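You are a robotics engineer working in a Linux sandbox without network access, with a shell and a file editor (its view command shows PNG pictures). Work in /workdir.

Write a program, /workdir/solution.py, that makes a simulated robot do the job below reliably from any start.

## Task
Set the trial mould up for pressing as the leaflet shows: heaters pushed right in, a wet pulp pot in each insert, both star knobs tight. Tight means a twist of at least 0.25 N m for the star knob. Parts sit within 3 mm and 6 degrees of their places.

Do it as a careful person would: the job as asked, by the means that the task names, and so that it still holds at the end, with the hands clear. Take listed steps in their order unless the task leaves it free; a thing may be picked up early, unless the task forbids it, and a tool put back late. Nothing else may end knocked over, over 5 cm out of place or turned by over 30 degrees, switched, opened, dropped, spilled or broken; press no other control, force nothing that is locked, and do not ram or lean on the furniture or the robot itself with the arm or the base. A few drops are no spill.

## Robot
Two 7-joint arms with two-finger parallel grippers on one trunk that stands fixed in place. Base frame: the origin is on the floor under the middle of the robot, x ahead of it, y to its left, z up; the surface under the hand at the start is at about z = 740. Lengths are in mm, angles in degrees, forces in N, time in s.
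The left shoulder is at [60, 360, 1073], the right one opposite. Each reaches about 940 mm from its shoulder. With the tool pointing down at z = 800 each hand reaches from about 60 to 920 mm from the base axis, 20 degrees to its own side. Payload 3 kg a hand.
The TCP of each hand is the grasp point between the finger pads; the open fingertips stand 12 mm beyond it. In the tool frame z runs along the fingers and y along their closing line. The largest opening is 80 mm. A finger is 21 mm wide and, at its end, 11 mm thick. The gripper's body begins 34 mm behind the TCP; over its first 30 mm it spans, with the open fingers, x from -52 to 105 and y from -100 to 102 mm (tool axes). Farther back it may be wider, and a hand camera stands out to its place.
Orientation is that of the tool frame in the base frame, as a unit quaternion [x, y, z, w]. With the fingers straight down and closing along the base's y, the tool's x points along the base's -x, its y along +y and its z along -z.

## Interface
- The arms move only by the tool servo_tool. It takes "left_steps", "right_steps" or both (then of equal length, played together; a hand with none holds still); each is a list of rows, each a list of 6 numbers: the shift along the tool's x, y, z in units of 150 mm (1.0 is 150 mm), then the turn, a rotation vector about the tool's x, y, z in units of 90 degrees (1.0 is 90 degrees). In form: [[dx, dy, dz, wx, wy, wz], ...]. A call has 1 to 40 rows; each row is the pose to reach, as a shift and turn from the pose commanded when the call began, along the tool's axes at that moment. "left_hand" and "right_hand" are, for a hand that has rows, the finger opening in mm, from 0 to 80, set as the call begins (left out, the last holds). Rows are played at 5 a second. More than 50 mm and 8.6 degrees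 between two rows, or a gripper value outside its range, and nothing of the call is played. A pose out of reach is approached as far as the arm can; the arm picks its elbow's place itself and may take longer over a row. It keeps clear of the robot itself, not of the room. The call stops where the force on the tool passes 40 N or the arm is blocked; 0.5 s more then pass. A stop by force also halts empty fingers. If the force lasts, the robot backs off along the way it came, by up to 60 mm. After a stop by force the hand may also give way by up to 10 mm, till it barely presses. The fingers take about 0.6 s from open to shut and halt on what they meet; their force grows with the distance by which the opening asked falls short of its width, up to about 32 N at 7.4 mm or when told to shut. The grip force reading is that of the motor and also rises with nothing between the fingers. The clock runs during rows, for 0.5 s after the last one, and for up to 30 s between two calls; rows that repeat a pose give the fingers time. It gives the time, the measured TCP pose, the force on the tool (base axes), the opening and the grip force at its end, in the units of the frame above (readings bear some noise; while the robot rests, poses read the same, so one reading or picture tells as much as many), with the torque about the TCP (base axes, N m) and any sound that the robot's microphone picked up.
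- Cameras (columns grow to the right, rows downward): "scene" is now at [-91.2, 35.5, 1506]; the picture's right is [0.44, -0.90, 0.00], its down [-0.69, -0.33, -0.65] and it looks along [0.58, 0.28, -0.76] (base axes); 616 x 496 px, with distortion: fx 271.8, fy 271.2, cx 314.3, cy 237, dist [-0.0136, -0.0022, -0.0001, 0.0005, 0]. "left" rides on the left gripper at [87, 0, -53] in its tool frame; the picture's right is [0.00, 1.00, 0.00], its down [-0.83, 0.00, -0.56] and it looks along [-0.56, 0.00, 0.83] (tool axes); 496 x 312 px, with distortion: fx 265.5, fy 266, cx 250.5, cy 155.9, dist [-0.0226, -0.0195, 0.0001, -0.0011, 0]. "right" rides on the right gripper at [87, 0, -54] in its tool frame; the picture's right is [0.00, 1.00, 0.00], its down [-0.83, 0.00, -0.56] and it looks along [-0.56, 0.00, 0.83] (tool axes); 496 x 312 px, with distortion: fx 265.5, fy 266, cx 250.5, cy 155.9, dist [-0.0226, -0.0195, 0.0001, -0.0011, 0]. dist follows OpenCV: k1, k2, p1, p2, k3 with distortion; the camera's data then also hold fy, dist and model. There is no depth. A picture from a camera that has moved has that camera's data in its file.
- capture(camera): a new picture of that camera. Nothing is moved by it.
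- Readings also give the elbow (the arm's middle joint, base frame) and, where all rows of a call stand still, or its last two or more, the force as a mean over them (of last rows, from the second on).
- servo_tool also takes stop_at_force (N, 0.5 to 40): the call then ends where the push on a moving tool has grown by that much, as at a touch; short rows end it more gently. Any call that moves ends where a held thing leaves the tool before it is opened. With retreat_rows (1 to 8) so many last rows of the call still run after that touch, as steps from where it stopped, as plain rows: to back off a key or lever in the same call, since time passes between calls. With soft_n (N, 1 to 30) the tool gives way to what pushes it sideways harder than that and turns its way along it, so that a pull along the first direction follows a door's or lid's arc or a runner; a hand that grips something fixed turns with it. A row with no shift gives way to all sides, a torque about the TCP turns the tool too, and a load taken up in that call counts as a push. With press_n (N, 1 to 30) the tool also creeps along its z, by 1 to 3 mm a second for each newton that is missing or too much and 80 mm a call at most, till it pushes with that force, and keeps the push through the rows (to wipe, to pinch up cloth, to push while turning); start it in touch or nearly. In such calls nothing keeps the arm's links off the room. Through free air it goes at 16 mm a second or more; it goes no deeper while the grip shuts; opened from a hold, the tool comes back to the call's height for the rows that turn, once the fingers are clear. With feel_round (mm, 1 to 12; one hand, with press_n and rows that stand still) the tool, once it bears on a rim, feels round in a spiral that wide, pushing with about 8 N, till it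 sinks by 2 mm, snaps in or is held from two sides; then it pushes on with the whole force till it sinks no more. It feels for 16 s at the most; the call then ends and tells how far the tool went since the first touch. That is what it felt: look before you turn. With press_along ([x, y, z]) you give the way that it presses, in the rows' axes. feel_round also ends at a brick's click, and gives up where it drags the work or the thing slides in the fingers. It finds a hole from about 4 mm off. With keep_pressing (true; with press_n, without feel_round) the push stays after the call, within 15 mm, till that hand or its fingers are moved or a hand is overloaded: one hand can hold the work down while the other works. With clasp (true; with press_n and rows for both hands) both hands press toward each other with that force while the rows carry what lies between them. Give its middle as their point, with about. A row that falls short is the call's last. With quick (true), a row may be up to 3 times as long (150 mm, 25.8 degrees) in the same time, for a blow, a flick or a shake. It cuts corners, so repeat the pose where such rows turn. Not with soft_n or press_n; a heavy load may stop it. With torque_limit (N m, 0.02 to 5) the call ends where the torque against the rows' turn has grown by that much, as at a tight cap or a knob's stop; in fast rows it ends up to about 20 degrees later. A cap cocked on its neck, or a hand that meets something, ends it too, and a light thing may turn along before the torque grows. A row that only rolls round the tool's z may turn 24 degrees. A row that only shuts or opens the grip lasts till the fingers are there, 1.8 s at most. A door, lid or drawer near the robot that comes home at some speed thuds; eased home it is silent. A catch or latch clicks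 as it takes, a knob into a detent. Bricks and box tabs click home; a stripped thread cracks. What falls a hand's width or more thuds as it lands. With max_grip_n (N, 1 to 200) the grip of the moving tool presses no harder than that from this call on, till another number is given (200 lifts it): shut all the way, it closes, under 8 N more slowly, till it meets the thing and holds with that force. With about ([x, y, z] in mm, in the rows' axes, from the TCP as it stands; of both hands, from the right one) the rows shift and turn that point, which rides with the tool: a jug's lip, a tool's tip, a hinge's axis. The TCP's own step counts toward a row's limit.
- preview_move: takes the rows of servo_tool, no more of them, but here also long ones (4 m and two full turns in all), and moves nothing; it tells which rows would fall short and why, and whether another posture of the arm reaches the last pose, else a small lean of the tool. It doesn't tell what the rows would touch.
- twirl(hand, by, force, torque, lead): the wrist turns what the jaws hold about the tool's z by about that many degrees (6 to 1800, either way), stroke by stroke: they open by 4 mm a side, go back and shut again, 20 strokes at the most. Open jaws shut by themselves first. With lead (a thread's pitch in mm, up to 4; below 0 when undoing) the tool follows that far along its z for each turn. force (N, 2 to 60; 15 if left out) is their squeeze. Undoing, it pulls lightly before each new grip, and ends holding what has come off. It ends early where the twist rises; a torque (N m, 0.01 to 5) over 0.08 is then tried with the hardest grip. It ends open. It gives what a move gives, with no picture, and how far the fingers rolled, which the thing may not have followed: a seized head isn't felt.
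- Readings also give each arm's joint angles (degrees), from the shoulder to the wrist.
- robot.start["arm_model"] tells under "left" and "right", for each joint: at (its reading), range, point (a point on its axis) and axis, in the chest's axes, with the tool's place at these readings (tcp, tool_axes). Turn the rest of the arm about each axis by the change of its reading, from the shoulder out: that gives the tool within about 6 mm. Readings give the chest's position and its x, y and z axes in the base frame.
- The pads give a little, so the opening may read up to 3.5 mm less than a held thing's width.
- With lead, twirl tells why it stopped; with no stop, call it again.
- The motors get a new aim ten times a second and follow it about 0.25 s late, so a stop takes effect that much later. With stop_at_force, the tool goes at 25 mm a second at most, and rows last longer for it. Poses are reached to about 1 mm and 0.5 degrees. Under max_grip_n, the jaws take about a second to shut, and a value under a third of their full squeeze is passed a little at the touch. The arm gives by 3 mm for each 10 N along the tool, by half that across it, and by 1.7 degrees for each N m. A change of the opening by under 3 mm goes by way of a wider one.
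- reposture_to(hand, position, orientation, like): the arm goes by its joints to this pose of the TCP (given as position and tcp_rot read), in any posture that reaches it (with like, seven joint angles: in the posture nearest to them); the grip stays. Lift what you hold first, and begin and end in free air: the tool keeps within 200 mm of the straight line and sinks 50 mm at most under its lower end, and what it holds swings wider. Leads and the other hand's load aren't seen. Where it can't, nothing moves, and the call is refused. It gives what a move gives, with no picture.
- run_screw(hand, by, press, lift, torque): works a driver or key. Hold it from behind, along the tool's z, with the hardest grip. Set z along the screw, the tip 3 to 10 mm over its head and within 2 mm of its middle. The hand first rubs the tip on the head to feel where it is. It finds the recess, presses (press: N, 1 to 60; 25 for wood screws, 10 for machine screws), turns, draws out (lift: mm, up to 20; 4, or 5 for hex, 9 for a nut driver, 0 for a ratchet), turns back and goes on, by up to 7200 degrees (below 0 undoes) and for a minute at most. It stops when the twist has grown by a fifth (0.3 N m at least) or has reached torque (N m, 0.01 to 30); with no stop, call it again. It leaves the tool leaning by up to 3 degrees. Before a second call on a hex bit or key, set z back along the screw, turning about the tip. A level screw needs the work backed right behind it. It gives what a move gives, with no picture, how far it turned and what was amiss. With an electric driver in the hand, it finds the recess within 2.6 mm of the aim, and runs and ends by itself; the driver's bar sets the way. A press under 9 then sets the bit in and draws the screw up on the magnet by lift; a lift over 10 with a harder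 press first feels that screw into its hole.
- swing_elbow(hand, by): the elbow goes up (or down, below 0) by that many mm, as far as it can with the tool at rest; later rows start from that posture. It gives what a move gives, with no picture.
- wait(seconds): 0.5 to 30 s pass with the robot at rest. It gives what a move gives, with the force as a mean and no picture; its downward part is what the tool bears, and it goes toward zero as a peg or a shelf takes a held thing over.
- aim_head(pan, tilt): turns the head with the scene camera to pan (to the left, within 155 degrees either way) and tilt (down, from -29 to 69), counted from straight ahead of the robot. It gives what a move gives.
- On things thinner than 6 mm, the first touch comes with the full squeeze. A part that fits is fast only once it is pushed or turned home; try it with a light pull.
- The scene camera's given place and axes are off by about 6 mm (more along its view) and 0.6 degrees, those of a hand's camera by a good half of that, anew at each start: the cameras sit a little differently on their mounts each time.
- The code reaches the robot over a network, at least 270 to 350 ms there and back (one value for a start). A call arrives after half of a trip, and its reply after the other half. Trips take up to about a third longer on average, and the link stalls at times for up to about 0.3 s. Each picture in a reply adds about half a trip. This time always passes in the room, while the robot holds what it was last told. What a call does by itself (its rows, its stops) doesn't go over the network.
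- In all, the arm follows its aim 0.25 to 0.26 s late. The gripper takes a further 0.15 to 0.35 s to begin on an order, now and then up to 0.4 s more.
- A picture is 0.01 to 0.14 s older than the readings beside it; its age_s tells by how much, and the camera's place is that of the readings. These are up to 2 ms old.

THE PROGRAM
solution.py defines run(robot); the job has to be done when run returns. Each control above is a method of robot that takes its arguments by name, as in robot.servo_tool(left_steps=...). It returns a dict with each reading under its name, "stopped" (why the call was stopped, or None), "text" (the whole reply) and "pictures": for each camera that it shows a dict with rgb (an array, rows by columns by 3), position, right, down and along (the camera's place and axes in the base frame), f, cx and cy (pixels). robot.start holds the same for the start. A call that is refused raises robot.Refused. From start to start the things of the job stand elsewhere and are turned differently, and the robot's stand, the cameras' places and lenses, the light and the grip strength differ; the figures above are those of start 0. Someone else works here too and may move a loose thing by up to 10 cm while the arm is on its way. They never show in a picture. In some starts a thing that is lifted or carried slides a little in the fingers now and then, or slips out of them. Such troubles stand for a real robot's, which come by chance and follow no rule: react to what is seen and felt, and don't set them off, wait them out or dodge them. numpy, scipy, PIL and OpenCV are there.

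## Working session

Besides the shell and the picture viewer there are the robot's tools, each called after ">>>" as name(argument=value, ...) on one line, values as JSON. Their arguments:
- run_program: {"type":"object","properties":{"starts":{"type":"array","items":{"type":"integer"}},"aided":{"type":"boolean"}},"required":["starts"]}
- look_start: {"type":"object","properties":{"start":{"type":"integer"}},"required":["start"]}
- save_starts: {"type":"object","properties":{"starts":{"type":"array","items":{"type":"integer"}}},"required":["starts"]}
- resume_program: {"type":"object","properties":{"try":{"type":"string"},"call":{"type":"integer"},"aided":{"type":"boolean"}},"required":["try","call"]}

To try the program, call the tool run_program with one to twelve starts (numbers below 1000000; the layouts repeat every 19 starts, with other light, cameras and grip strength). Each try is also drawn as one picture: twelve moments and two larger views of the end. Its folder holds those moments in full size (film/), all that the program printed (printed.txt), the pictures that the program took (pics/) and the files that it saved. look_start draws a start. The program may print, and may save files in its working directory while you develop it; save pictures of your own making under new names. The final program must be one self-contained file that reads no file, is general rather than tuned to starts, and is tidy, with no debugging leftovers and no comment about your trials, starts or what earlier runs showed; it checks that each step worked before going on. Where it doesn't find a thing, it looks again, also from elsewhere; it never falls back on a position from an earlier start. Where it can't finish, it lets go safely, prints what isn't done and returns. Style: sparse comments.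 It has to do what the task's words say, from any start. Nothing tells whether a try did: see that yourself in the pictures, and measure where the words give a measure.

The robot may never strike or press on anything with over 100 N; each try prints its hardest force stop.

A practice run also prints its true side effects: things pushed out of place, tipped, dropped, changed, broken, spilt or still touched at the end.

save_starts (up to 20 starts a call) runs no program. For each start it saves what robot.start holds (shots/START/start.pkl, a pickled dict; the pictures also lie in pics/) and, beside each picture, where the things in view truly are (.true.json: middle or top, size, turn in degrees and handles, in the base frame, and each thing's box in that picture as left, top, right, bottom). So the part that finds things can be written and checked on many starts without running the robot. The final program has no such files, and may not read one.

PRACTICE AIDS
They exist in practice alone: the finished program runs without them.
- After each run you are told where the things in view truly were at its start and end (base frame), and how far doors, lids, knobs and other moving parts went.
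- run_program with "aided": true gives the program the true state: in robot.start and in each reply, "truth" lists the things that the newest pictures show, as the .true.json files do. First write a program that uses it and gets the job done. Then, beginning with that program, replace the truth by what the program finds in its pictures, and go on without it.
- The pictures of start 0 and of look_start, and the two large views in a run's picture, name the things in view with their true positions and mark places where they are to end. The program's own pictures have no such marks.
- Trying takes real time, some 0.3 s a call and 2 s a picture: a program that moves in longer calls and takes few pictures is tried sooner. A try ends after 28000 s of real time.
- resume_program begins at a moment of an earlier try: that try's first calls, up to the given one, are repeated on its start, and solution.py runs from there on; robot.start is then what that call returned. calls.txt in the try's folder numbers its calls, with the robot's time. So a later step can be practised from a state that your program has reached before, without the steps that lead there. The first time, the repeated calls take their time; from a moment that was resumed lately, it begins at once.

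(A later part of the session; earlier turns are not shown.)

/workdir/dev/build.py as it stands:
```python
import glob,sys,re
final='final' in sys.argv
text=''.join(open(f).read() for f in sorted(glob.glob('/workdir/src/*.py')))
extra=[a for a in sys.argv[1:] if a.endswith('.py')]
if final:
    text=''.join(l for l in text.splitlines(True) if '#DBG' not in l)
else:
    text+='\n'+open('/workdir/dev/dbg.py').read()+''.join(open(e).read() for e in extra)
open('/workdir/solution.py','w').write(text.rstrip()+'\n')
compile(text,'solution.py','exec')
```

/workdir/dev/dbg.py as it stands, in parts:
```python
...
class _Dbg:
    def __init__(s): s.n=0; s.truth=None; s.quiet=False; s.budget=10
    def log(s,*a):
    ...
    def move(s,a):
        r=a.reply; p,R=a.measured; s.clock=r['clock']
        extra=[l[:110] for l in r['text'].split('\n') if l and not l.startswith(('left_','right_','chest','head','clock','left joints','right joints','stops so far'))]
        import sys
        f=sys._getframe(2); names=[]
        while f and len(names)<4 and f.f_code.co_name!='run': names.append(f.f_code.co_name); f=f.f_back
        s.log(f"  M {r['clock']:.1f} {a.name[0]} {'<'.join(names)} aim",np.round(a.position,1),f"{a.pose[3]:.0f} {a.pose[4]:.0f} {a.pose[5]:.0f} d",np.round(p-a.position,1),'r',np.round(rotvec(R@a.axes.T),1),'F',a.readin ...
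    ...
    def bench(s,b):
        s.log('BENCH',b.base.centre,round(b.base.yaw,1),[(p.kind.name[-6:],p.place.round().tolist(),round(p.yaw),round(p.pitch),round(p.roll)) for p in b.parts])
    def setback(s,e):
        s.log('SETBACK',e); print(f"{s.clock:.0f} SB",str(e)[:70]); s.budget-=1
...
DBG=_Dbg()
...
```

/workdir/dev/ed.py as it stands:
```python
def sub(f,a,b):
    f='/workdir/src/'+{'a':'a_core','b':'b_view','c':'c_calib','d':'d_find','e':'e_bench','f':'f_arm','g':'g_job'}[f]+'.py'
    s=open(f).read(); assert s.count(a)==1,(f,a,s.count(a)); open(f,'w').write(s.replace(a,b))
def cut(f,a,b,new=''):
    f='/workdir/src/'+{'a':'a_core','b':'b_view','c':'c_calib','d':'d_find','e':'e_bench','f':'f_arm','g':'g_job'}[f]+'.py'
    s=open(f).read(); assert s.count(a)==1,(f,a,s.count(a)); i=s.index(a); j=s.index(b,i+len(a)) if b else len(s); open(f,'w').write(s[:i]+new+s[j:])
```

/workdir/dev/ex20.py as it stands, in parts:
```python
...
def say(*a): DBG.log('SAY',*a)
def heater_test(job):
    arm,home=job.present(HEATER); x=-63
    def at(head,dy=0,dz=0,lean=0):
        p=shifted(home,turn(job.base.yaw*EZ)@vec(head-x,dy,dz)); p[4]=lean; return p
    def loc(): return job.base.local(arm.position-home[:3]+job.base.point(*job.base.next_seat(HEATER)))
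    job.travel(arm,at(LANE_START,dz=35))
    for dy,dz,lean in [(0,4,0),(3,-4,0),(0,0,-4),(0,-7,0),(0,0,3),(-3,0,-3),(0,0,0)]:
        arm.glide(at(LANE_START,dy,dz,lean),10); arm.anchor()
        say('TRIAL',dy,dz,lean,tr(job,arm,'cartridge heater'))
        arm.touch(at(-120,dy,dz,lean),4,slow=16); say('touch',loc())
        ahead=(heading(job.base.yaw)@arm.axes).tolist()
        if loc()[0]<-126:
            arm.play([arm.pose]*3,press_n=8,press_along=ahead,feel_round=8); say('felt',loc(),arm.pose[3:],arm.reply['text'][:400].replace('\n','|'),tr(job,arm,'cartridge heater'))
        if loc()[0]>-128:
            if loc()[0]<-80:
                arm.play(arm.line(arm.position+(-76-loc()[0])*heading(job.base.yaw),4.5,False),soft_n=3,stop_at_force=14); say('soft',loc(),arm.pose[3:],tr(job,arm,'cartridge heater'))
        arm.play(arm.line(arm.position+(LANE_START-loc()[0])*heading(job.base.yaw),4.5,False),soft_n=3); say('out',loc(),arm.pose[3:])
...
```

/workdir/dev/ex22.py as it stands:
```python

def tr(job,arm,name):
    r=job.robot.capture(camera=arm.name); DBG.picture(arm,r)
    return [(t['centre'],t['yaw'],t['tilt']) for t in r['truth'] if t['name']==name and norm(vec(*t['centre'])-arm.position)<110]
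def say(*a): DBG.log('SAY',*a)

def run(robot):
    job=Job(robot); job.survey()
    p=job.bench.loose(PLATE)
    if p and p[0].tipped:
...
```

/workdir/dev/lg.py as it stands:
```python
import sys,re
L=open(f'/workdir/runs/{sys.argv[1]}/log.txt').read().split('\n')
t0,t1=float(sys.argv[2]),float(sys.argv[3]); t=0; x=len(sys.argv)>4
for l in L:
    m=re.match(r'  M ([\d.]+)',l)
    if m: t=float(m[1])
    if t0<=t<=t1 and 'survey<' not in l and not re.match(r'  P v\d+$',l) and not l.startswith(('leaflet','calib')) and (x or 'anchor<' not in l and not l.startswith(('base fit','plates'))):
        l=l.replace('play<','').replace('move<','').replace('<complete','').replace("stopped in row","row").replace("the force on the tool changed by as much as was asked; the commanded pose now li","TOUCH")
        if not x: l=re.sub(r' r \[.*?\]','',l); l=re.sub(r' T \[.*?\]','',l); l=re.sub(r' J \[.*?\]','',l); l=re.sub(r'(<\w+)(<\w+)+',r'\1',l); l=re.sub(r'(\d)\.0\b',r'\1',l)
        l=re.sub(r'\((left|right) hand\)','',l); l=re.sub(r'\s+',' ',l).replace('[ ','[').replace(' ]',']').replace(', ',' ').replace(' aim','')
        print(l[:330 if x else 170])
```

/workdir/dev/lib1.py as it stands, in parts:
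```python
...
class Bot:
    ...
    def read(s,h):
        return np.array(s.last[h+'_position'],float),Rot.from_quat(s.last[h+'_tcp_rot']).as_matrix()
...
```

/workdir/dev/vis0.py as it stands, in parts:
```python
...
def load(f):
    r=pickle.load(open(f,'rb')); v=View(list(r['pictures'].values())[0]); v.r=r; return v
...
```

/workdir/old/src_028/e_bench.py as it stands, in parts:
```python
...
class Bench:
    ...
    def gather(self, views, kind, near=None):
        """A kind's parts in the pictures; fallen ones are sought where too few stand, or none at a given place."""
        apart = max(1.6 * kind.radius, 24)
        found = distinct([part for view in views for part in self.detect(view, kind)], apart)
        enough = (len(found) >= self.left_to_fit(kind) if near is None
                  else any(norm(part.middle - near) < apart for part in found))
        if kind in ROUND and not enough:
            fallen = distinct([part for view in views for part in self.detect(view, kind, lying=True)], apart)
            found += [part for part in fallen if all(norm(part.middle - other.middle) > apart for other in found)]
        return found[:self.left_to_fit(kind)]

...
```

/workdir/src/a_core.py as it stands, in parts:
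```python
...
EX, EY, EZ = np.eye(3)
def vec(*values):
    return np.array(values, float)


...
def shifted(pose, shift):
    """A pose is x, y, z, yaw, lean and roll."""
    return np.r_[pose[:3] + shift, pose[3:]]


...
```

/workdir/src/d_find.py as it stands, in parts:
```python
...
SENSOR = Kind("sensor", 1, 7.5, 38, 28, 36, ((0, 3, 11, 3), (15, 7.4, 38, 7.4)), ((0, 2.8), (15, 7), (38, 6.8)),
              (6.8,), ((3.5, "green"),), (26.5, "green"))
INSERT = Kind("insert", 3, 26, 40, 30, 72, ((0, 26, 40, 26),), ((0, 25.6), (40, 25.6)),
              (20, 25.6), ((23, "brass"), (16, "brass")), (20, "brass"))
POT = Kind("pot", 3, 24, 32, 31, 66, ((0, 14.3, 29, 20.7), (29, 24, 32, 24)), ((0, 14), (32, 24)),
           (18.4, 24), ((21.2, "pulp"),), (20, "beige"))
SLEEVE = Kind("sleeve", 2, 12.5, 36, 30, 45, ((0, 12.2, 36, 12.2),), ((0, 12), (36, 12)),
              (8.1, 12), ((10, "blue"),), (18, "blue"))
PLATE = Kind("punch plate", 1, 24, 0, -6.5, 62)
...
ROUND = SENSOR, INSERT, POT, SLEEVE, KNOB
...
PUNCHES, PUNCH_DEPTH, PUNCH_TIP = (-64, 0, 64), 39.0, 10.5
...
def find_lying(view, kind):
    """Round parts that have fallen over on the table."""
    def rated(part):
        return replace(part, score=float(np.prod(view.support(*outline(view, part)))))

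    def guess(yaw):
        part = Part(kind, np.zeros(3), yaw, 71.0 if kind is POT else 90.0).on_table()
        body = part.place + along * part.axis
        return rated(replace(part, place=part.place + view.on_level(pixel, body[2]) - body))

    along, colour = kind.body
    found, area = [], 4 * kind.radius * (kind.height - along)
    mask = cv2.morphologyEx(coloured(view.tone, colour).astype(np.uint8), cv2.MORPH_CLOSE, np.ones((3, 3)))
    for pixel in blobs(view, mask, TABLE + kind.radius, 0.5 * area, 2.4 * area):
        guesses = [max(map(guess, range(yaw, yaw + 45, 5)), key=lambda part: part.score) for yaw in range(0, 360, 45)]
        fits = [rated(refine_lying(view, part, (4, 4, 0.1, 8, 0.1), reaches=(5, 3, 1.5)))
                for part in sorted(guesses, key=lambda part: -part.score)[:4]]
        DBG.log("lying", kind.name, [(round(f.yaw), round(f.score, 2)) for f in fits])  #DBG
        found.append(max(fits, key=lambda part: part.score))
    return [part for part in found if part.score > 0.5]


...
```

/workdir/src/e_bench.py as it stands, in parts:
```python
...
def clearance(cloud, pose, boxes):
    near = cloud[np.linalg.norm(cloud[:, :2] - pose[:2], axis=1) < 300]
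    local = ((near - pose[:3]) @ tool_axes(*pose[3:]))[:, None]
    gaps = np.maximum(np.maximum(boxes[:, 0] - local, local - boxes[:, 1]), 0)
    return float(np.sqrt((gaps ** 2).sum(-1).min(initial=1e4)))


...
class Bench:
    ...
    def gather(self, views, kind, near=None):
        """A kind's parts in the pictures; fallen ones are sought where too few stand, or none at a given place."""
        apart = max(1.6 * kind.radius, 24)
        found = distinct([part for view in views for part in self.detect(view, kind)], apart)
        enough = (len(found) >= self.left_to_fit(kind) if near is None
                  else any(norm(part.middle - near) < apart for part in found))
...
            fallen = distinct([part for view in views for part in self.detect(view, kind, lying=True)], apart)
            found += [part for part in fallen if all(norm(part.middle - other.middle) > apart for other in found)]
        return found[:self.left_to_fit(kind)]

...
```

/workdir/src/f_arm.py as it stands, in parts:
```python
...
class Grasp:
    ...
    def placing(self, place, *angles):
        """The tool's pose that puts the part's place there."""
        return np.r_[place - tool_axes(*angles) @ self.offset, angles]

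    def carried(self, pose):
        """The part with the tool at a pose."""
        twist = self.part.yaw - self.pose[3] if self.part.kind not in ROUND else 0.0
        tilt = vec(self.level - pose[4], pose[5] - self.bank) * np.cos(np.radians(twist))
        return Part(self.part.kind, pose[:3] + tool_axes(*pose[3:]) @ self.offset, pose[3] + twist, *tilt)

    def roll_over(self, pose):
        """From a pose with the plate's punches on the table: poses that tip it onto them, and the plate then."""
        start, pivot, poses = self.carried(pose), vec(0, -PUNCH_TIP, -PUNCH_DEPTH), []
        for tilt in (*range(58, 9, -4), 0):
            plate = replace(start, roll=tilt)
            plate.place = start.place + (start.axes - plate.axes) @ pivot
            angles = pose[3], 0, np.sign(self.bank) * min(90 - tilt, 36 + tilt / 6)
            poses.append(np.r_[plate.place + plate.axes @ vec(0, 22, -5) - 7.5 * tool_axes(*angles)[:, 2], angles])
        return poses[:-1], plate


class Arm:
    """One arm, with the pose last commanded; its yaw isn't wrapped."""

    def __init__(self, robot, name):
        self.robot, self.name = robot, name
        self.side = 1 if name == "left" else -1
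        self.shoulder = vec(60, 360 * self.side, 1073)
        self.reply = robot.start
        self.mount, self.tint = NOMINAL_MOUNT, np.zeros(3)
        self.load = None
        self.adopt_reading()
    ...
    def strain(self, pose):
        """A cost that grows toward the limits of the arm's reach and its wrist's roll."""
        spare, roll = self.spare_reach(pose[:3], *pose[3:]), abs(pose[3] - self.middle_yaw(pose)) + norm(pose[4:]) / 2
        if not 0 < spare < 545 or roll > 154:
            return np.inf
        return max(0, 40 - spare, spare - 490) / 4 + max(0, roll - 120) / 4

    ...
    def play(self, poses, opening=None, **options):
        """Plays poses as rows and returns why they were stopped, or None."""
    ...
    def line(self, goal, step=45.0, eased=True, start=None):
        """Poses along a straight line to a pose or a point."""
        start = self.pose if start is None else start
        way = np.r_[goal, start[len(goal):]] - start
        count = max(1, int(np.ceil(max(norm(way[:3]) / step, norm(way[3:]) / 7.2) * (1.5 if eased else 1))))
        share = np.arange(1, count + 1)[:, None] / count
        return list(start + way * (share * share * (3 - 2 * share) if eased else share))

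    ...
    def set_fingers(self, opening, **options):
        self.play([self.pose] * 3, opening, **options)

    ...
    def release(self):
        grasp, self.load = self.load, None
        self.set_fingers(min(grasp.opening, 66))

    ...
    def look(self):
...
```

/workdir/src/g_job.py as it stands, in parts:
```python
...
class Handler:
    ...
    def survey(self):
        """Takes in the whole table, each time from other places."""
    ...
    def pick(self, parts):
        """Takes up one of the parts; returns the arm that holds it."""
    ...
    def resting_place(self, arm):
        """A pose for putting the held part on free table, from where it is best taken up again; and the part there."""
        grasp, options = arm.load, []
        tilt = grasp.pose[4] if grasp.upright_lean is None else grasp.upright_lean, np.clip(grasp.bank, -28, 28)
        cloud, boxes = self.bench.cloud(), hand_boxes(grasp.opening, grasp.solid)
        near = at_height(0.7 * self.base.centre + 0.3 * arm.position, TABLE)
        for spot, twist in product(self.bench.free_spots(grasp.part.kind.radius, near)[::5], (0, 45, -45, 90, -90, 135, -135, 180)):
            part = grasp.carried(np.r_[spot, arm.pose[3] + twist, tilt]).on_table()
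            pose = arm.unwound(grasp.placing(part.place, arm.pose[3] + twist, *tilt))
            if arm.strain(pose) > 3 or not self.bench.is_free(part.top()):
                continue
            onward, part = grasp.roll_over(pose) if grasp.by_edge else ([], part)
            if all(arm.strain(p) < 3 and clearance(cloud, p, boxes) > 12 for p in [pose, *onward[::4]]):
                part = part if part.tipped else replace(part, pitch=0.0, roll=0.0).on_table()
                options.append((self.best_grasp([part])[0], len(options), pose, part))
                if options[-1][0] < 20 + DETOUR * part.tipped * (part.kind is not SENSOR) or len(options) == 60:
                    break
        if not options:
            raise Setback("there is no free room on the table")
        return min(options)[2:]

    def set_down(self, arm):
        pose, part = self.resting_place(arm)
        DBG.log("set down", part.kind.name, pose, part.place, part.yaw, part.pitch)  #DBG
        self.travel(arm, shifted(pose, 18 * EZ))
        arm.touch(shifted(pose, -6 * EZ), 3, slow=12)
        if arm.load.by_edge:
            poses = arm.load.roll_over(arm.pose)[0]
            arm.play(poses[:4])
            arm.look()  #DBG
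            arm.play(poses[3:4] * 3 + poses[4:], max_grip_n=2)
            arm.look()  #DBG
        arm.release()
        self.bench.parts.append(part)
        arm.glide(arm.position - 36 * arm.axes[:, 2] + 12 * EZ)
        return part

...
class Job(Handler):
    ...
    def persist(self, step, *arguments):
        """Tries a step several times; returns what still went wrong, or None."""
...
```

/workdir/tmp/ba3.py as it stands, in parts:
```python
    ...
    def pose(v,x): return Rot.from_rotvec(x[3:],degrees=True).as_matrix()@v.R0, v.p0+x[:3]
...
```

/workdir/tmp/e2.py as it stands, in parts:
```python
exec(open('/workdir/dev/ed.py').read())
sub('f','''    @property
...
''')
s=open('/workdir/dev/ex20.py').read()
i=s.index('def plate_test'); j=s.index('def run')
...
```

View /workdir/tmp/m.png

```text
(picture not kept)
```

```bash
cd /workdir; python3 - <<'E'
exec(open('/workdir/dev/ed.py').read())
sub('d',"part.score > LEAST]\nLEAST=0.2\n","part.score > 0.5]\n")
sub('e',"        if kind in ROUND and not enough:","        if kind.body and not enough:")
s=open('/workdir/dev/ex20.py').read()
head=s[:s.index('def heater_test')]
open('/workdir/dev/ex22.py','w').write(head+'''
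def run(robot):
    job=Job(robot); job.survey()
    p=job.bench.loose(PLATE)
    if p and p[0].tipped:
        return print(job.persist(job.advance,PLATE))
    loose=job.bench.loose; every=job.present
    job.present=lambda kind,parts=None: every(kind,[p for p in loose(kind) if p.tipped])
    for kind in (SENSOR,INSERT,POT,SLEEVE):
        print(kind.name,job.persist(job.advance,kind))
''')
d=open('/workdir/dev/dbg.py').read()
if 'budget' not in d:
    d=d.replace("""str(e)[:70])""","""str(e)[:70]); s.budget-=1
        if s.budget<0: raise RuntimeError('dev budget')""").replace("s.quiet=False","s.quiet=False; s.budget=10")
    open('/workdir/dev/dbg.py','w').write(d)
E
python3 dev/build.py dev/ex22.py; tail -2 runs/029_start35/calls.txt runs/029_start21/calls.txt runs/029_start26/calls.txt | cut -c1-150
```

```text
tail: option used in invalid context -- 2
```

```bash
cd /workdir; for r in 35 21 26; do tail -n 3 runs/029_start$r/calls.txt | cut -c1-150; done
```

```text
106 235.7 s servo_tool
107 236.0 s capture
108 236.5 s capture
107 242.0 s servo_tool
108 242.5 s capture
109 243.0 s capture
106 260.9 s servo_tool
107 261.4 s capture
108 262.1 s capture
```

>>> run_program(starts=[34,20], aided=true)

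```text
start 34: the program ran to its end; ended at 495 s after 211 calls; force stops 0; side effects: none; picture: runs/030_start34/film.png
truly, at the start (base frame, mm): cartridge heater middle [362.0, -31.0, 764.0], turned -82.0 degrees; cavity insert middle [387.0, 268.0, 760.0], turned -56.0 degrees; wet pulp pot middle [489.0, 377.0, 756.0], turned 51.0 degrees; cartridge heater middle [369.0, -89.0, 764.0], turned -82.0 degrees; cavity insert middle [372.0, 380.0, 760.0], turned -144.0 degrees; wet pulp pot middle [421.0, 472.0, 756.0], turned 160.0 degrees; cartridge heater middle [377.0, -146.0, 764.0], turned -82.0 degrees; cavity insert middle [511.0, 646.0, 760.0], turned 128.0 degrees; wet pulp pot middle [417.0, 585.0, 756.0], turned 10.0 degrees; heat sensor middle [660.0, 5.0, 759.0], turned 6.0 degrees; punch plate middle [642.0, 447.0, 758.0], turned -105.0 degrees; stop sleeve middle [709.0, -184.0, 758.0], turned -125.0 degrees; stop sleeve middle [580.0, -56.0, 758.0], turned -150.0 degrees; star knob middle [485.0, -220.0, 749.0], turned 162.0 degrees; star knob middle [551.0, -241.0, 749.0], turned 121.0 degrees; mould base middle [505.0, 150.0, 794.0], turned -90.0 degrees
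truly, at the end (base frame, mm): cartridge heater middle [362.0, -31.0, 764.0], turned -82.0 degrees; cavity insert middle [387.0, 268.0, 760.0], turned -56.0 degrees; wet pulp pot middle [489.0, 377.0, 756.0], turned 51.0 degrees; cartridge heater middle [369.0, -89.0, 764.0], turned -82.0 degrees; cavity insert middle [372.0, 380.0, 760.0], turned -144.0 degrees; wet pulp pot middle [421.0, 472.0, 756.0], turned 160.0 degrees; cartridge heater middle [377.0, -146.0, 764.0], turned -82.0 degrees; cavity insert middle [511.0, 646.0, 760.0], turned 128.0 degrees; wet pulp pot middle [417.0, 585.0, 756.0], turned 10.0 degrees; heat sensor middle [660.0, 5.0, 759.0], turned 6.0 degrees; punch plate middle [332.0, 531.0, 758.0], turned -107.0 degrees; stop sleeve middle [709.0, -184.0, 758.0], turned -125.0 degrees; stop sleeve middle [580.0, -56.0, 758.0], turned -150.0 degrees; star knob middle [485.0, -220.0, 749.0], turned 162.0 degrees; star knob middle [551.0, -241.0, 749.0], turned 121.0 degrees; white plate rest middle [570.0, 450.0, 758.0], turned -90.0 degrees
78 SB the punch plate slipped from the fingers
170 SB the punch plate slipped from the fingers
303 SB the punch plate slipped from the fingers
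396 SB the punch plate slipped from the fingers
493 SB the punch plate slipped from the fingers
494 SB the left arm stopped: it fell short
the left arm stopped: it fell short

start 20: the program ran to its end; ended at 215 s after 89 calls; force stops 0; side effects: mo punch is still touched; picture: runs/030_start20/film.png
truly, at the start (base frame, mm): cartridge heater middle [536.0, -7.0, 764.0], turned -55.0 degrees; cavity insert middle [461.0, 432.0, 760.0], turned -23.0 degrees; wet pulp pot middle [475.0, 312.0, 756.0], turned -50.0 degrees; cartridge heater middle [569.0, -55.0, 764.0], turned -55.0 degrees; cavity insert middle [460.0, 507.0, 760.0], turned -90.0 degrees; wet pulp pot middle [571.0, 420.0, 756.0], turned -58.0 degrees; cartridge heater middle [603.0, -102.0, 764.0], turned -55.0 degrees; cavity insert middle [431.0, 596.0, 760.0], turned -33.0 degrees; wet pulp pot middle [552.0, 627.0, 756.0], turned -67.0 degrees; heat sensor middle [432.0, 161.0, 759.0], turned 98.0 degrees; punch plate middle [630.0, 637.0, 758.0], turned -82.0 degrees; stop sleeve middle [494.0, 167.0, 758.0], turned 18.0 degrees; stop sleeve middle [741.0, -95.0, 758.0], turned 96.0 degrees; star knob middle [574.0, -259.0, 749.0], turned -144.0 degrees; star knob middle [827.0, -118.0, 749.0], turned -69.0 degrees; mould base middle [605.0, 200.0, 794.0], turned -90.0 degrees
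truly, at the end (base frame, mm): cartridge heater middle [536.0, -7.0, 764.0], turned -55.0 degrees; cavity insert middle [461.0, 432.0, 760.0], turned -23.0 degrees; wet pulp pot middle [475.0, 312.0, 756.0], turned -50.0 degrees; cartridge heater middle [569.0, -55.0, 764.0], turned -55.0 degrees; cavity insert middle [460.0, 507.0, 760.0], turned -90.0 degrees; wet pulp pot middle [571.0, 420.0, 756.0], turned -58.0 degrees; cartridge heater middle [603.0, -102.0, 764.0], turned -55.0 degrees; cavity insert middle [431.0, 596.0, 760.0], turned -33.0 degrees; wet pulp pot middle [552.0, 627.0, 756.0], turned -67.0 degrees; heat sensor middle [432.0, 161.0, 759.0], turned 98.0 degrees; punch plate middle [599.0, 730.0, 904.0], turned 7.0 degrees; stop sleeve middle [494.0, 167.0, 758.0], turned 18.0 degrees; stop sleeve middle [741.0, -95.0, 758.0], turned 96.0 degrees; star knob middle [574.0, -259.0, 749.0], turned -144.0 degrees; star knob middle [827.0, -118.0, 749.0], turned -69.0 degrees; white plate rest middle [684.0, 527.0, 758.0], turned -87.0 degrees
115 SB the punch plate slipped from the fingers
209 SB there is no free room on the table
211 SB there is no free room on the table
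213 SB there is no free room on the table
215 SB there is no free room on the table
215 SB there is no free room on the table
there is no free room on the table
```

```bash
cd /workdir; python3 dev/lg.py 030_start34 50 80 x| cut -c1-300; python3 dev/lg.py 030_start34 140 172 | cut -c1-200; echo; python3 dev/lg.py 030_start20 50 118 | cut -c1-200
```

```text
 M 54.0 r travel<park [400. -500. 980.] -0 0 0 d [-1.4 -0.6 -0.1] r [0.1 -0. -0.1] F [-0.4 0.6 -0.1] T [-0.01 0.0 0.0] w 19.7 0.1 J [-7 -25 -16 158 -9 46 -15] 
 M 59.0 l travel<pick [614.6 454.2 854.1] -105 0 25 d [0.4 -0.6 0.1] r [-0. 0.1 0.2] F [-0.3 0.7 0.7] T [0.01 -0.01 -0.02] w 33.7 0.1 J [-55 28 37 136 -35 2 -94] 
 P v013 plate [642.0 447.0 758.0] y-105 t65 e rest [570.0 450.0 758.0] y-90 t0
sight punch plate [658.76 441.52 765.47] [-0.02 -0.4 -0.15] 0.95 [74.9 0.23 64.69]
grasp left punch plate [642.22 445.98 790. -105.1 -0. 25.31] 0 62
 M 61.3 l pick<fetch [619.1 452.2 840.6] -105 0 25 d [0.7 -0.4 0.1] r [0.3 -0. 0.2] F [0.3 0.4 0.7] T [0.02 0.0 0.0] w 33.7 0.1 J [-49 29 31 135 -37 -1 -92] 
 M 64.7 l touch<pick<fetch [642.2 446. 790.] -105 0 25 d [-0.9 0. -0.1] r [0.3 -0. 0.2] F [-0.4 0.1 0.6] T [0.01 0.0 0.02] w 33.7 0.0 J [-37 38 20 128 -38 -5 -90] 
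 M 66.7 l grip<pick<fetch [642.2 446. 790.] -105 0 25 d [1.2 -1.6 0.4] r [0.3 -0.1 0.2] F [0.6 0.7 3.0] T [0.3 -0.1 0.15] w 9.7 42.4 J [-37 37 20 128 -38 -5 -90] 
 P v014 plate [642.0 447.0 758.0] y-105 t65
set down punch plate [776. 544. 791.28 -105.1 0. 28.] [755.23 550.49 779.] 74.90201151807273 0.0
 M 71.6 l travel<set_down [776. 544. 809.3] -105 0 28 d [1.1 -0.4 0.] r [-0. 0. 0.1] F [0.1 0.6 -5.2] T [-0.01 0.05 0.01] w 9.7 43.1 J [-49 56 35 96 -34 16 -106] 
 M 74.2 l touch<set_down<fetch [776. 544. 785.3] -105 0 28 d [0.8 0.6 6.4] r [0.1 0.1 0.1] F [0.4 -0.8 -3.1] T [0.05 0.06 0.0] w 9.7 43.2 J [-48 58 34 95 -34 14 -106] ['row 9 : TOUCH']
 M 75.8 l set_down<fetch<present [762.2 548.6 792.8] -105 0 44 d [-0.1 -0.8 0.2] r [0.1 0.3 0.1] F [0.3 0.2 -4.9] T [0.03 0.05 -0.01] w 9.7 42.9 J [-55 63 38 101 -38 -5 -110] 
 P v015 plate [771.0 546.0 761.0] y-105 t47
 M 78.5 l set_down<fetch<present [735.7 555.7 785.5] -105 0 38 d [18.6 -6.6 8.4] r [-0.8 -4.5 0.1] F [-2.4 -0.1 2.2] T [0.04 0.0 0.01] w 0.1 21.5 J [-56 61 37 103 -38 -5 -109] ['row 7 : the held thing left the tool; the commanded pose is now the measured one']
SETBACK the punch plate slipped from the fingers
 M 80.0 l glide<rise [754.3 549.1 843.9] -105 -1 42 d [-1.2 1.9 1.7] r [0. 0. 0.] F [-0.5 0.9 0.8] T [0.0 0.05 0.0] w 0.1 23.8 J [-59 55 41 107 -38 -2 -108] 
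 M 145.2 l travel<view_base [504.7 185.4 915.] -90 0 0 d [-0. -0.7 1.3] F [-0.5 -0.6 -0.2] w 79.8 0 
 P v028 d base [505 150 794] y-90 t0
misplaced punch plate []
 M 147.6 l travel<view_base [529.5 160. 915.] -90 0 0 d [1.2 -0.6 -0.2] F [0.8 0 -0.3] w 79.8 0.1 
 P v029 d base [505 150 794] y-90 t0
misplaced punch plate []
 M 150.2 l travel<view_base [474.5 199.7 915.] -90 0 0 d [-0.8 0.4 -0.4] F [-0.2 -0.2 -0.9] w 79.8 0 
misplaced punch plate []
grasp left punch plate [763.02 546.16 789.48 -104.98 0.29 24.99] 0 63
 M 159.2 l travel<pick [734.5 554.1 852.9] -105 0 25 d [-0.7 1. 0.9] F [0.5 0.1 -0.2] w 34.6 0.1 
 P v031 plate [761 548 758] y-105 t65
sight punch plate [779.07 544.01 764.98] [-0.33 2.39 0.12] 0.95 [74.87 0.38 64.9]
grasp left punch plate [762.62 548.46 789.57 -105.13 0. 25.1] 0 63
 M 161.5 l pick<fetch [739.7 554.7 840.3] -105 0 25 d [0.4 0.1 1.1] F [0.4 0 -0.3] w 34.6 0 
 M 164.9 l touch<pick [762.6 548.5 789.6] -105 0 25 d [0.5 -0.1 -0.1] F [0.1 0.2 0.3] w 34.6 0 
 M 167.1 l grip<pick [762.6 548.5 789.6] -105 0 25 d [1. -0.5 0.8] F [-0.8 -1.3 1.6] w 9.8 43.4 
 P v032 plate [762 548 758] y-105 t65
set down punch plate [776. 560. 791.28 -105.13 0. 28.] [755.05 565.8 779.] 74.86966747050369 0
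 M 170.2 l travel<set_down [776. 560. 809.3] -105 0 28 d [0.6 0.7 2.5] F [-0.6 -0.3 -0.9] w 0 33.4 ['row 4 : the held thing left the tool; the commanded pose is now the m
SETBACK the punch plate slipped from the fingers
 M 171.7 l glide<rise [776.6 560.7 861.8] -105 -0 28 d [-1. 0. 0.9] F [0.2 0 -1] w 0 33.6 

 M 57.6 r travel<park [400. -500. 980.] -0 0 0 d [3.9 0.2 2.4] F [-0.1 0.3 -0.2] w 20.2 0.1 
 M 62.1 l travel<pick [654.7 639.4 855.2] -82 -0 -23 d [1.3 0.5 -1.9] F [0 0.1 -1.2] w 33.5 0.1 
 P v013 plate [630 637 758] y-82 t65
sight punch plate [611.51 634.62 765.42] [0.4 0.73 -0.35] 1 [-82.84 0.14 64.77]
grasp left punch plate [628.47 636.75 789.97 -82.84 0. -25.23] 0 66
 M 64.3 l pick<fetch [652.2 639.7 840.6] -83 0 -25 d [1.7 -0.5 0.5] F [0.1 -0.2 -0.5] w 33.5 0.1 
 M 67.8 l touch<pick [628.5 636.8 790.] -83 0 -25 d [-1. 1.1 0.5] F [-0.8 0 -0.7] w 33.5 0 
 M 69.8 l grip<pick [628.5 636.8 790.] -83 0 -25 d [-1.2 1.1 0.7] F [-1.6 -0.2 1.2] w 9.9 33 
 P v014 plate [630 637 758] y-83 t65
set down punch plate [616. 704. 791.28 7.16 0. -28.] [614.18 725.68 779.] 7.159339575460862 0
 M 75.3 l travel<set_down [616. 704. 809.3] 7 0 -28 d [-0.6 1.7 -0.8] F [0.7 -0.2 -3.9] w 9.9 32.9 
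 M 78.1 l touch<set_down [616. 704. 785.3] 7 0 -28 d [1.3 0.3 6.1] F [0.8 -0.2 -3.1] w 9.9 33.2 ['row 10 : the force on the tool changed by as much as was asked; the comm
 M 79.7 l set_down<fetch [615.1 718.5 792.5] 7 0 -44 d [1.6 0.1 -0.1] F [0.6 0.6 -1.5] w 9.9 33.1 
 P v015 plate [617 709 761] y7 t47
 M 83.5 l set_down<fetch [611.7 745.7 785.2] 7 0 -38 d [0.9 2.7 7.] F [-0.2 -1 12.4] w 12.2 5.1 
 P v016 plate [613 735 762] y7 t32
 M 86 l set_fingers<release [611.7 745.7 785.2] 7 0 -38 d [-0.3 2. 3.6] F [-0.5 0 0.4] w 34.5 0.1 
 M 87.7 l glide<set_down [608.9 767.5 825.7] 7 0 -38 d [-0. -0.9 -1.6] F [-0.3 0.3 0.3] w 34.5 0 
grasp left punch plate [614.18 725.68 772.5 7.16 -0. 0.] 0 4
 M 91.3 l travel<pick [614.2 725.7 842.5] 7 0 0 d [-0.5 -1. 0.] F [0.6 0.3 -0.8] w 62.4 0.1 
 P v017 plate [614 725 758] y7 t65
sight punch plate [616.13 707.47 765.32] [1.94 -18.22 -13.68] 0.94 [6.78 0.27 65.23]
grasp left punch plate [614.13 724.25 790.01 6.78 0. -24.77] 0 88
 M 98.2 l travel<pick [610.7 753.4 853.6] 7 0 -25 d [-0.9 -1. 0.2] F [-0.1 0.3 0.3] w 33.1 0.1 
 P v018 plate [614 725 758] y7 t65
sight punch plate [616.4 707.09 765.7] [0.28 -0.37 0.38] 0.98 [6.96 -0.2 64.89]
grasp left punch plate [614.34 724.02 790.29 6.96 -0. -25.11] 0 64
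 M 100.4 l pick<fetch [611.5 747.6 841.] 7 -0 -25 d [0. -0. -0.5] F [0.3 -0.2 -0.4] w 33.1 0 
 M 103.9 l touch<pick [614.3 724. 790.3] 7 -0 -25 d [-0. 0.7 0.1] F [-1.3 -0.5 0.4] w 33.1 0 
 M 105.9 l grip<pick [614.3 724. 790.3] 7 -0 -25 d [-0.5 -0. 0.4] F [0.1 -0.3 2.1] w 9.7 33.1 
 P v019 plate [615 725 758] y7 t65
set down punch plate [600. 720. 791.28 6.96 0. -28.] [597.74 741.63 779.] 6.960722552225443 0
 M 108.2 l travel<set_down [600. 720. 809.3] 7 0 -28 d [0. 1. -0.9] F [0.1 -1.5 -4.2] w 9.7 32.9 
 M 110.7 l touch<set_down [600. 720. 785.3] 7 0 -28 d [0.3 1.2 7.5] F [0.4 0.3 -4.7] w 9.7 32.7 ['row 8 : TOUCH']
 M 112.3 l set_down<fetch [598.6 734.5 793.9] 7 0 -44 d [-0.3 -1.5 -1.1] F [0.6 -0.1 -3.8] w 9.7 32.8 
 P v020 plate [600 724 761] y7 t47
 M 114.7 l set_down<fetch [595.3 761.7 786.6] 7 0 -38 d [2.7 -23.6 7.7] F [-0.3 0.6 0.1] w 0 16.6 ['row 6 : the held thing left the tool; the commanded pose is now the me
SETBACK the punch plate slipped from the fingers
 M 116.1 l glide<rise [598. 738.1 844.3] 7 -0 -43 d [-1.8 1.1 -2.4] F [-0.5 -0.1 0.4] w 0 16.9 
```

```bash
cd /workdir; grep -E "left the tool" runs/030_start34/log.txt | cut -c1-110; python3 - <<'E'
exec(open('/workdir/dev/ed.py').read())
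cut('f',"    def roll_over(self, pose):","\n\nclass Arm:",'''    def roll_over(self, pose):
        """From a pose with the plate's punches on the table: poses that tilt it as far as the hand can go,
        the pose to which a loose finger then pushes it over, and the plate on its punches."""
        start, pivot, poses = self.carried(pose), vec(0, -PUNCH_TIP, -PUNCH_DEPTH), []
        for tilt in (58, 54, 50, 46, 0):
            plate = replace(start, roll=tilt)
            plate.place = start.place + (start.axes - plate.axes) @ pivot
            poses.append(self.placing(plate.place, pose[3], 0, np.sign(self.bank) * (90 - tilt)))
        return poses[:-1], shifted(poses[-2], plate.axes @ vec(0, 48, -1)), plate
''')
sub('g',"""            onward, part = grasp.roll_over(pose) if grasp.by_edge else ([], part)
            if all(arm.strain(p) < 3 and clearance(cloud, p, boxes) > 12 for p in [pose, *onward[::4]]):
""","""            tilting, over, part = grasp.roll_over(pose) if grasp.by_edge else ([], pose, part)
            if all(arm.strain(p) < 3 and clearance(cloud, p, boxes) > 12 for p in (pose, *tilting[-1:], over)):
""")
sub('g',"""            poses = arm.load.roll_over(arm.pose)[0]
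            arm.play(poses[:4])
            arm.look()  #DBG
            arm.play(poses[3:4] * 3 + poses[4:], max_grip_n=2)
            arm.look()  #DBG
        arm.release()
""","""            tilting, over, _ = arm.load.roll_over(shifted(arm.pose, -1.5 * EZ))
            arm.move(tilting)
            arm.look()  #DBG
            arm.load = None
            arm.set_fingers(15)  #DBG
            arm.look()  #DBG
            for k in (4, 3, 2): arm.move(arm.line(arm.pose + (over - arm.pose) / k, 4, False)); arm.look()  #DBG
            arm.move([arm.pose] * 2 + arm.line(over, 4, False), 15)
            arm.look()  #DBG
            arm.set_fingers(34)
        else:
            arm.release()
""")
s=open('/workdir/dev/ex22.py').read().replace("return print(job.persist(job.advance,PLATE))","arm=job.pick(p); job.set_down(arm); say('end',tr(job,arm,'punch plate')); return")
open('/workdir/dev/ex22.py','w').write(s)
E
python3 dev/build.py dev/ex22.py
```

```text
  M 78.5 l play<set_down<fetch<present aim [735.7 555.7 785.5] -105 0 38 d [18.6 -6.6  8.4] r [-0.8 -4.5  0.1]
  M 170.2 l play<move<travel<set_down aim [776.  560.  809.3] -105 0 28 d [0.6 0.7 2.5] r [ 0.1  0.1 -0. ] F [
  M 303.0 l play<set_down<fetch<present aim [735.5 506.8 785. ] -104 0 38 d [20.2 -6.  10.3] r [-1.1 -4.7  0.2
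  M 396.1 l play<move<travel<set_down aim [776.  512.  809.3] -106 0 28 d [ 1.3 -0.2  0.7] r [ 0.1  0.2 -0.1] 
  M 493.4 l play<set_down<fetch<present aim [303.8 539.8 785.5] -106 0 38 d [22.2 -5.1  8.9] r [-1.4 -5.3  0. 
```

>>> run_program(starts=[34,20,24], aided=true)

```text
start 34: the program ran to its end; ended at 95 s after 44 calls; force stops 0; side effects: none; picture: runs/031_start34/film.png
truly, at the start (base frame, mm): cartridge heater middle [362.0, -31.0, 764.0], turned -82.0 degrees; cavity insert middle [387.0, 268.0, 760.0], turned -56.0 degrees; wet pulp pot middle [489.0, 377.0, 756.0], turned 51.0 degrees; cartridge heater middle [369.0, -89.0, 764.0], turned -82.0 degrees; cavity insert middle [372.0, 380.0, 760.0], turned -144.0 degrees; wet pulp pot middle [421.0, 472.0, 756.0], turned 160.0 degrees; cartridge heater middle [377.0, -146.0, 764.0], turned -82.0 degrees; cavity insert middle [511.0, 646.0, 760.0], turned 128.0 degrees; wet pulp pot middle [417.0, 585.0, 756.0], turned 10.0 degrees; heat sensor middle [660.0, 5.0, 759.0], turned 6.0 degrees; punch plate middle [642.0, 447.0, 758.0], turned -105.0 degrees; stop sleeve middle [709.0, -184.0, 758.0], turned -125.0 degrees; stop sleeve middle [580.0, -56.0, 758.0], turned -150.0 degrees; star knob middle [485.0, -220.0, 749.0], turned 162.0 degrees; star knob middle [551.0, -241.0, 749.0], turned 121.0 degrees; mould base middle [505.0, 150.0, 794.0], turned -90.0 degrees
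truly, at the end (base frame, mm): cartridge heater middle [362.0, -31.0, 764.0], turned -82.0 degrees; cavity insert middle [387.0, 268.0, 760.0], turned -56.0 degrees; wet pulp pot middle [489.0, 377.0, 756.0], turned 51.0 degrees; cartridge heater middle [369.0, -89.0, 764.0], turned -82.0 degrees; cavity insert middle [372.0, 380.0, 760.0], turned -144.0 degrees; wet pulp pot middle [421.0, 472.0, 756.0], turned 160.0 degrees; cartridge heater middle [377.0, -146.0, 764.0], turned -82.0 degrees; heat sensor middle [660.0, 5.0, 759.0], turned 6.0 degrees; punch plate middle [723.0, 632.0, 760.0], turned -15.0 degrees; stop sleeve middle [709.0, -184.0, 758.0], turned -125.0 degrees; stop sleeve middle [580.0, -56.0, 758.0], turned -150.0 degrees; star knob middle [485.0, -220.0, 749.0], turned 162.0 degrees; star knob middle [551.0, -241.0, 749.0], turned 121.0 degrees; rubber mallet middle [865.0, 570.0, 769.0], turned -98.0 degrees; white plate rest middle [570.0, 450.0, 758.0], turned -90.0 degrees; white sensor block middle [395.0, -260.0, 749.0], turned -90.0 degrees

start 20: the program ran to its end; ended at 96 s after 44 calls; force stops 0; side effects: none; picture: runs/031_start20/film.png
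truly, at the start (base frame, mm): cartridge heater middle [536.0, -7.0, 764.0], turned -55.0 degrees; cavity insert middle [461.0, 432.0, 760.0], turned -23.0 degrees; wet pulp pot middle [475.0, 312.0, 756.0], turned -50.0 degrees; cartridge heater middle [569.0, -55.0, 764.0], turned -55.0 degrees; cavity insert middle [460.0, 507.0, 760.0], turned -90.0 degrees; wet pulp pot middle [571.0, 420.0, 756.0], turned -58.0 degrees; cartridge heater middle [603.0, -102.0, 764.0], turned -55.0 degrees; cavity insert middle [431.0, 596.0, 760.0], turned -33.0 degrees; wet pulp pot middle [552.0, 627.0, 756.0], turned -67.0 degrees; heat sensor middle [432.0, 161.0, 759.0], turned 98.0 degrees; punch plate middle [630.0, 637.0, 758.0], turned -82.0 degrees; stop sleeve middle [494.0, 167.0, 758.0], turned 18.0 degrees; stop sleeve middle [741.0, -95.0, 758.0], turned 96.0 degrees; star knob middle [574.0, -259.0, 749.0], turned -144.0 degrees; star knob middle [827.0, -118.0, 749.0], turned -69.0 degrees; mould base middle [605.0, 200.0, 794.0], turned -90.0 degrees
truly, at the end (base frame, mm): cartridge heater middle [536.0, -7.0, 764.0], turned -55.0 degrees; cavity insert middle [461.0, 432.0, 760.0], turned -23.0 degrees; wet pulp pot middle [475.0, 312.0, 756.0], turned -50.0 degrees; cartridge heater middle [569.0, -55.0, 764.0], turned -55.0 degrees; cavity insert middle [460.0, 507.0, 760.0], turned -90.0 degrees; wet pulp pot middle [571.0, 420.0, 756.0], turned -58.0 degrees; cartridge heater middle [603.0, -102.0, 764.0], turned -55.0 degrees; cavity insert middle [431.0, 596.0, 760.0], turned -33.0 degrees; wet pulp pot middle [552.0, 627.0, 756.0], turned -67.0 degrees; heat sensor middle [432.0, 161.0, 759.0], turned 98.0 degrees; punch plate middle [488.0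, 708.0, 758.0], turned 8.0 degrees; stop sleeve middle [494.0, 167.0, 758.0], turned 18.0 degrees; stop sleeve middle [741.0, -95.0, 758.0], turned 96.0 degrees; star knob middle [574.0, -259.0, 749.0], turned -144.0 degrees; star knob middle [827.0, -118.0, 749.0], turned -69.0 degrees; white plate rest middle [683.0, 527.0, 758.0], turned -87.0 degrees

start 24: the program ran to its end; ended at 98 s after 44 calls; force stops 0; side effects: none; picture: runs/031_start24/film.png
truly, at the start (base frame, mm): cartridge heater middle [423.0, 38.0, 764.0], turned -100.0 degrees; cavity insert middle [411.0, 327.0, 760.0], turned 149.0 degrees; wet pulp pot middle [488.0, 440.0, 756.0], turned -82.0 degrees; cartridge heater middle [413.0, -19.0, 764.0], turned -100.0 degrees; cavity insert middle [394.0, 446.0, 760.0], turned 118.0 degrees; wet pulp pot middle [564.0, 476.0, 756.0], turned -116.0 degrees; cartridge heater middle [403.0, -76.0, 764.0], turned -100.0 degrees; cavity insert middle [381.0, 635.0, 760.0], turned -178.0 degrees; wet pulp pot middle [578.0, 602.0, 756.0], turned 9.0 degrees; heat sensor middle [672.0, 97.0, 759.0], turned 75.0 degrees; punch plate middle [707.0, 523.0, 759.0], turned 80.0 degrees; stop sleeve middle [518.0, 70.0, 758.0], turned 26.0 degrees; stop sleeve middle [380.0, 170.0, 758.0], turned 42.0 degrees; star knob middle [615.0, -71.0, 749.0], turned 93.0 degrees; star knob middle [659.0, -144.0, 749.0], turned 132.0 degrees; mould base middle [555.0, 250.0, 794.0], turned -90.0 degrees
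truly, at the end (base frame, mm): cartridge heater middle [423.0, 38.0, 764.0], turned -100.0 degrees; cavity insert middle [411.0, 327.0, 760.0], turned 149.0 degrees; wet pulp pot middle [488.0, 440.0, 756.0], turned -82.0 degrees; cartridge heater middle [413.0, -19.0, 764.0], turned -100.0 degrees; cavity insert middle [394.0, 446.0, 760.0], turned 118.0 degrees; wet pulp pot middle [564.0, 476.0, 756.0], turned -116.0 degrees; cartridge heater middle [403.0, -76.0, 764.0], turned -100.0 degrees; cavity insert middle [381.0, 635.0, 760.0], turned -178.0 degrees; wet pulp pot middle [578.0, 602.0, 756.0], turned 9.0 degrees; heat sensor middle [672.0, 97.0, 759.0], turned 75.0 degrees; punch plate middle [518.0, 705.0, 758.0], turned 80.0 degrees; stop sleeve middle [518.0, 70.0, 758.0], turned 26.0 degrees; stop sleeve middle [380.0, 170.0, 758.0], turned 42.0 degrees; star knob middle [615.0, -71.0, 749.0], turned 93.0 degrees; star knob middle [659.0, -144.0, 749.0], turned 132.0 degrees; white plate rest middle [654.0, 492.0, 758.0], turned -90.0 degrees
```

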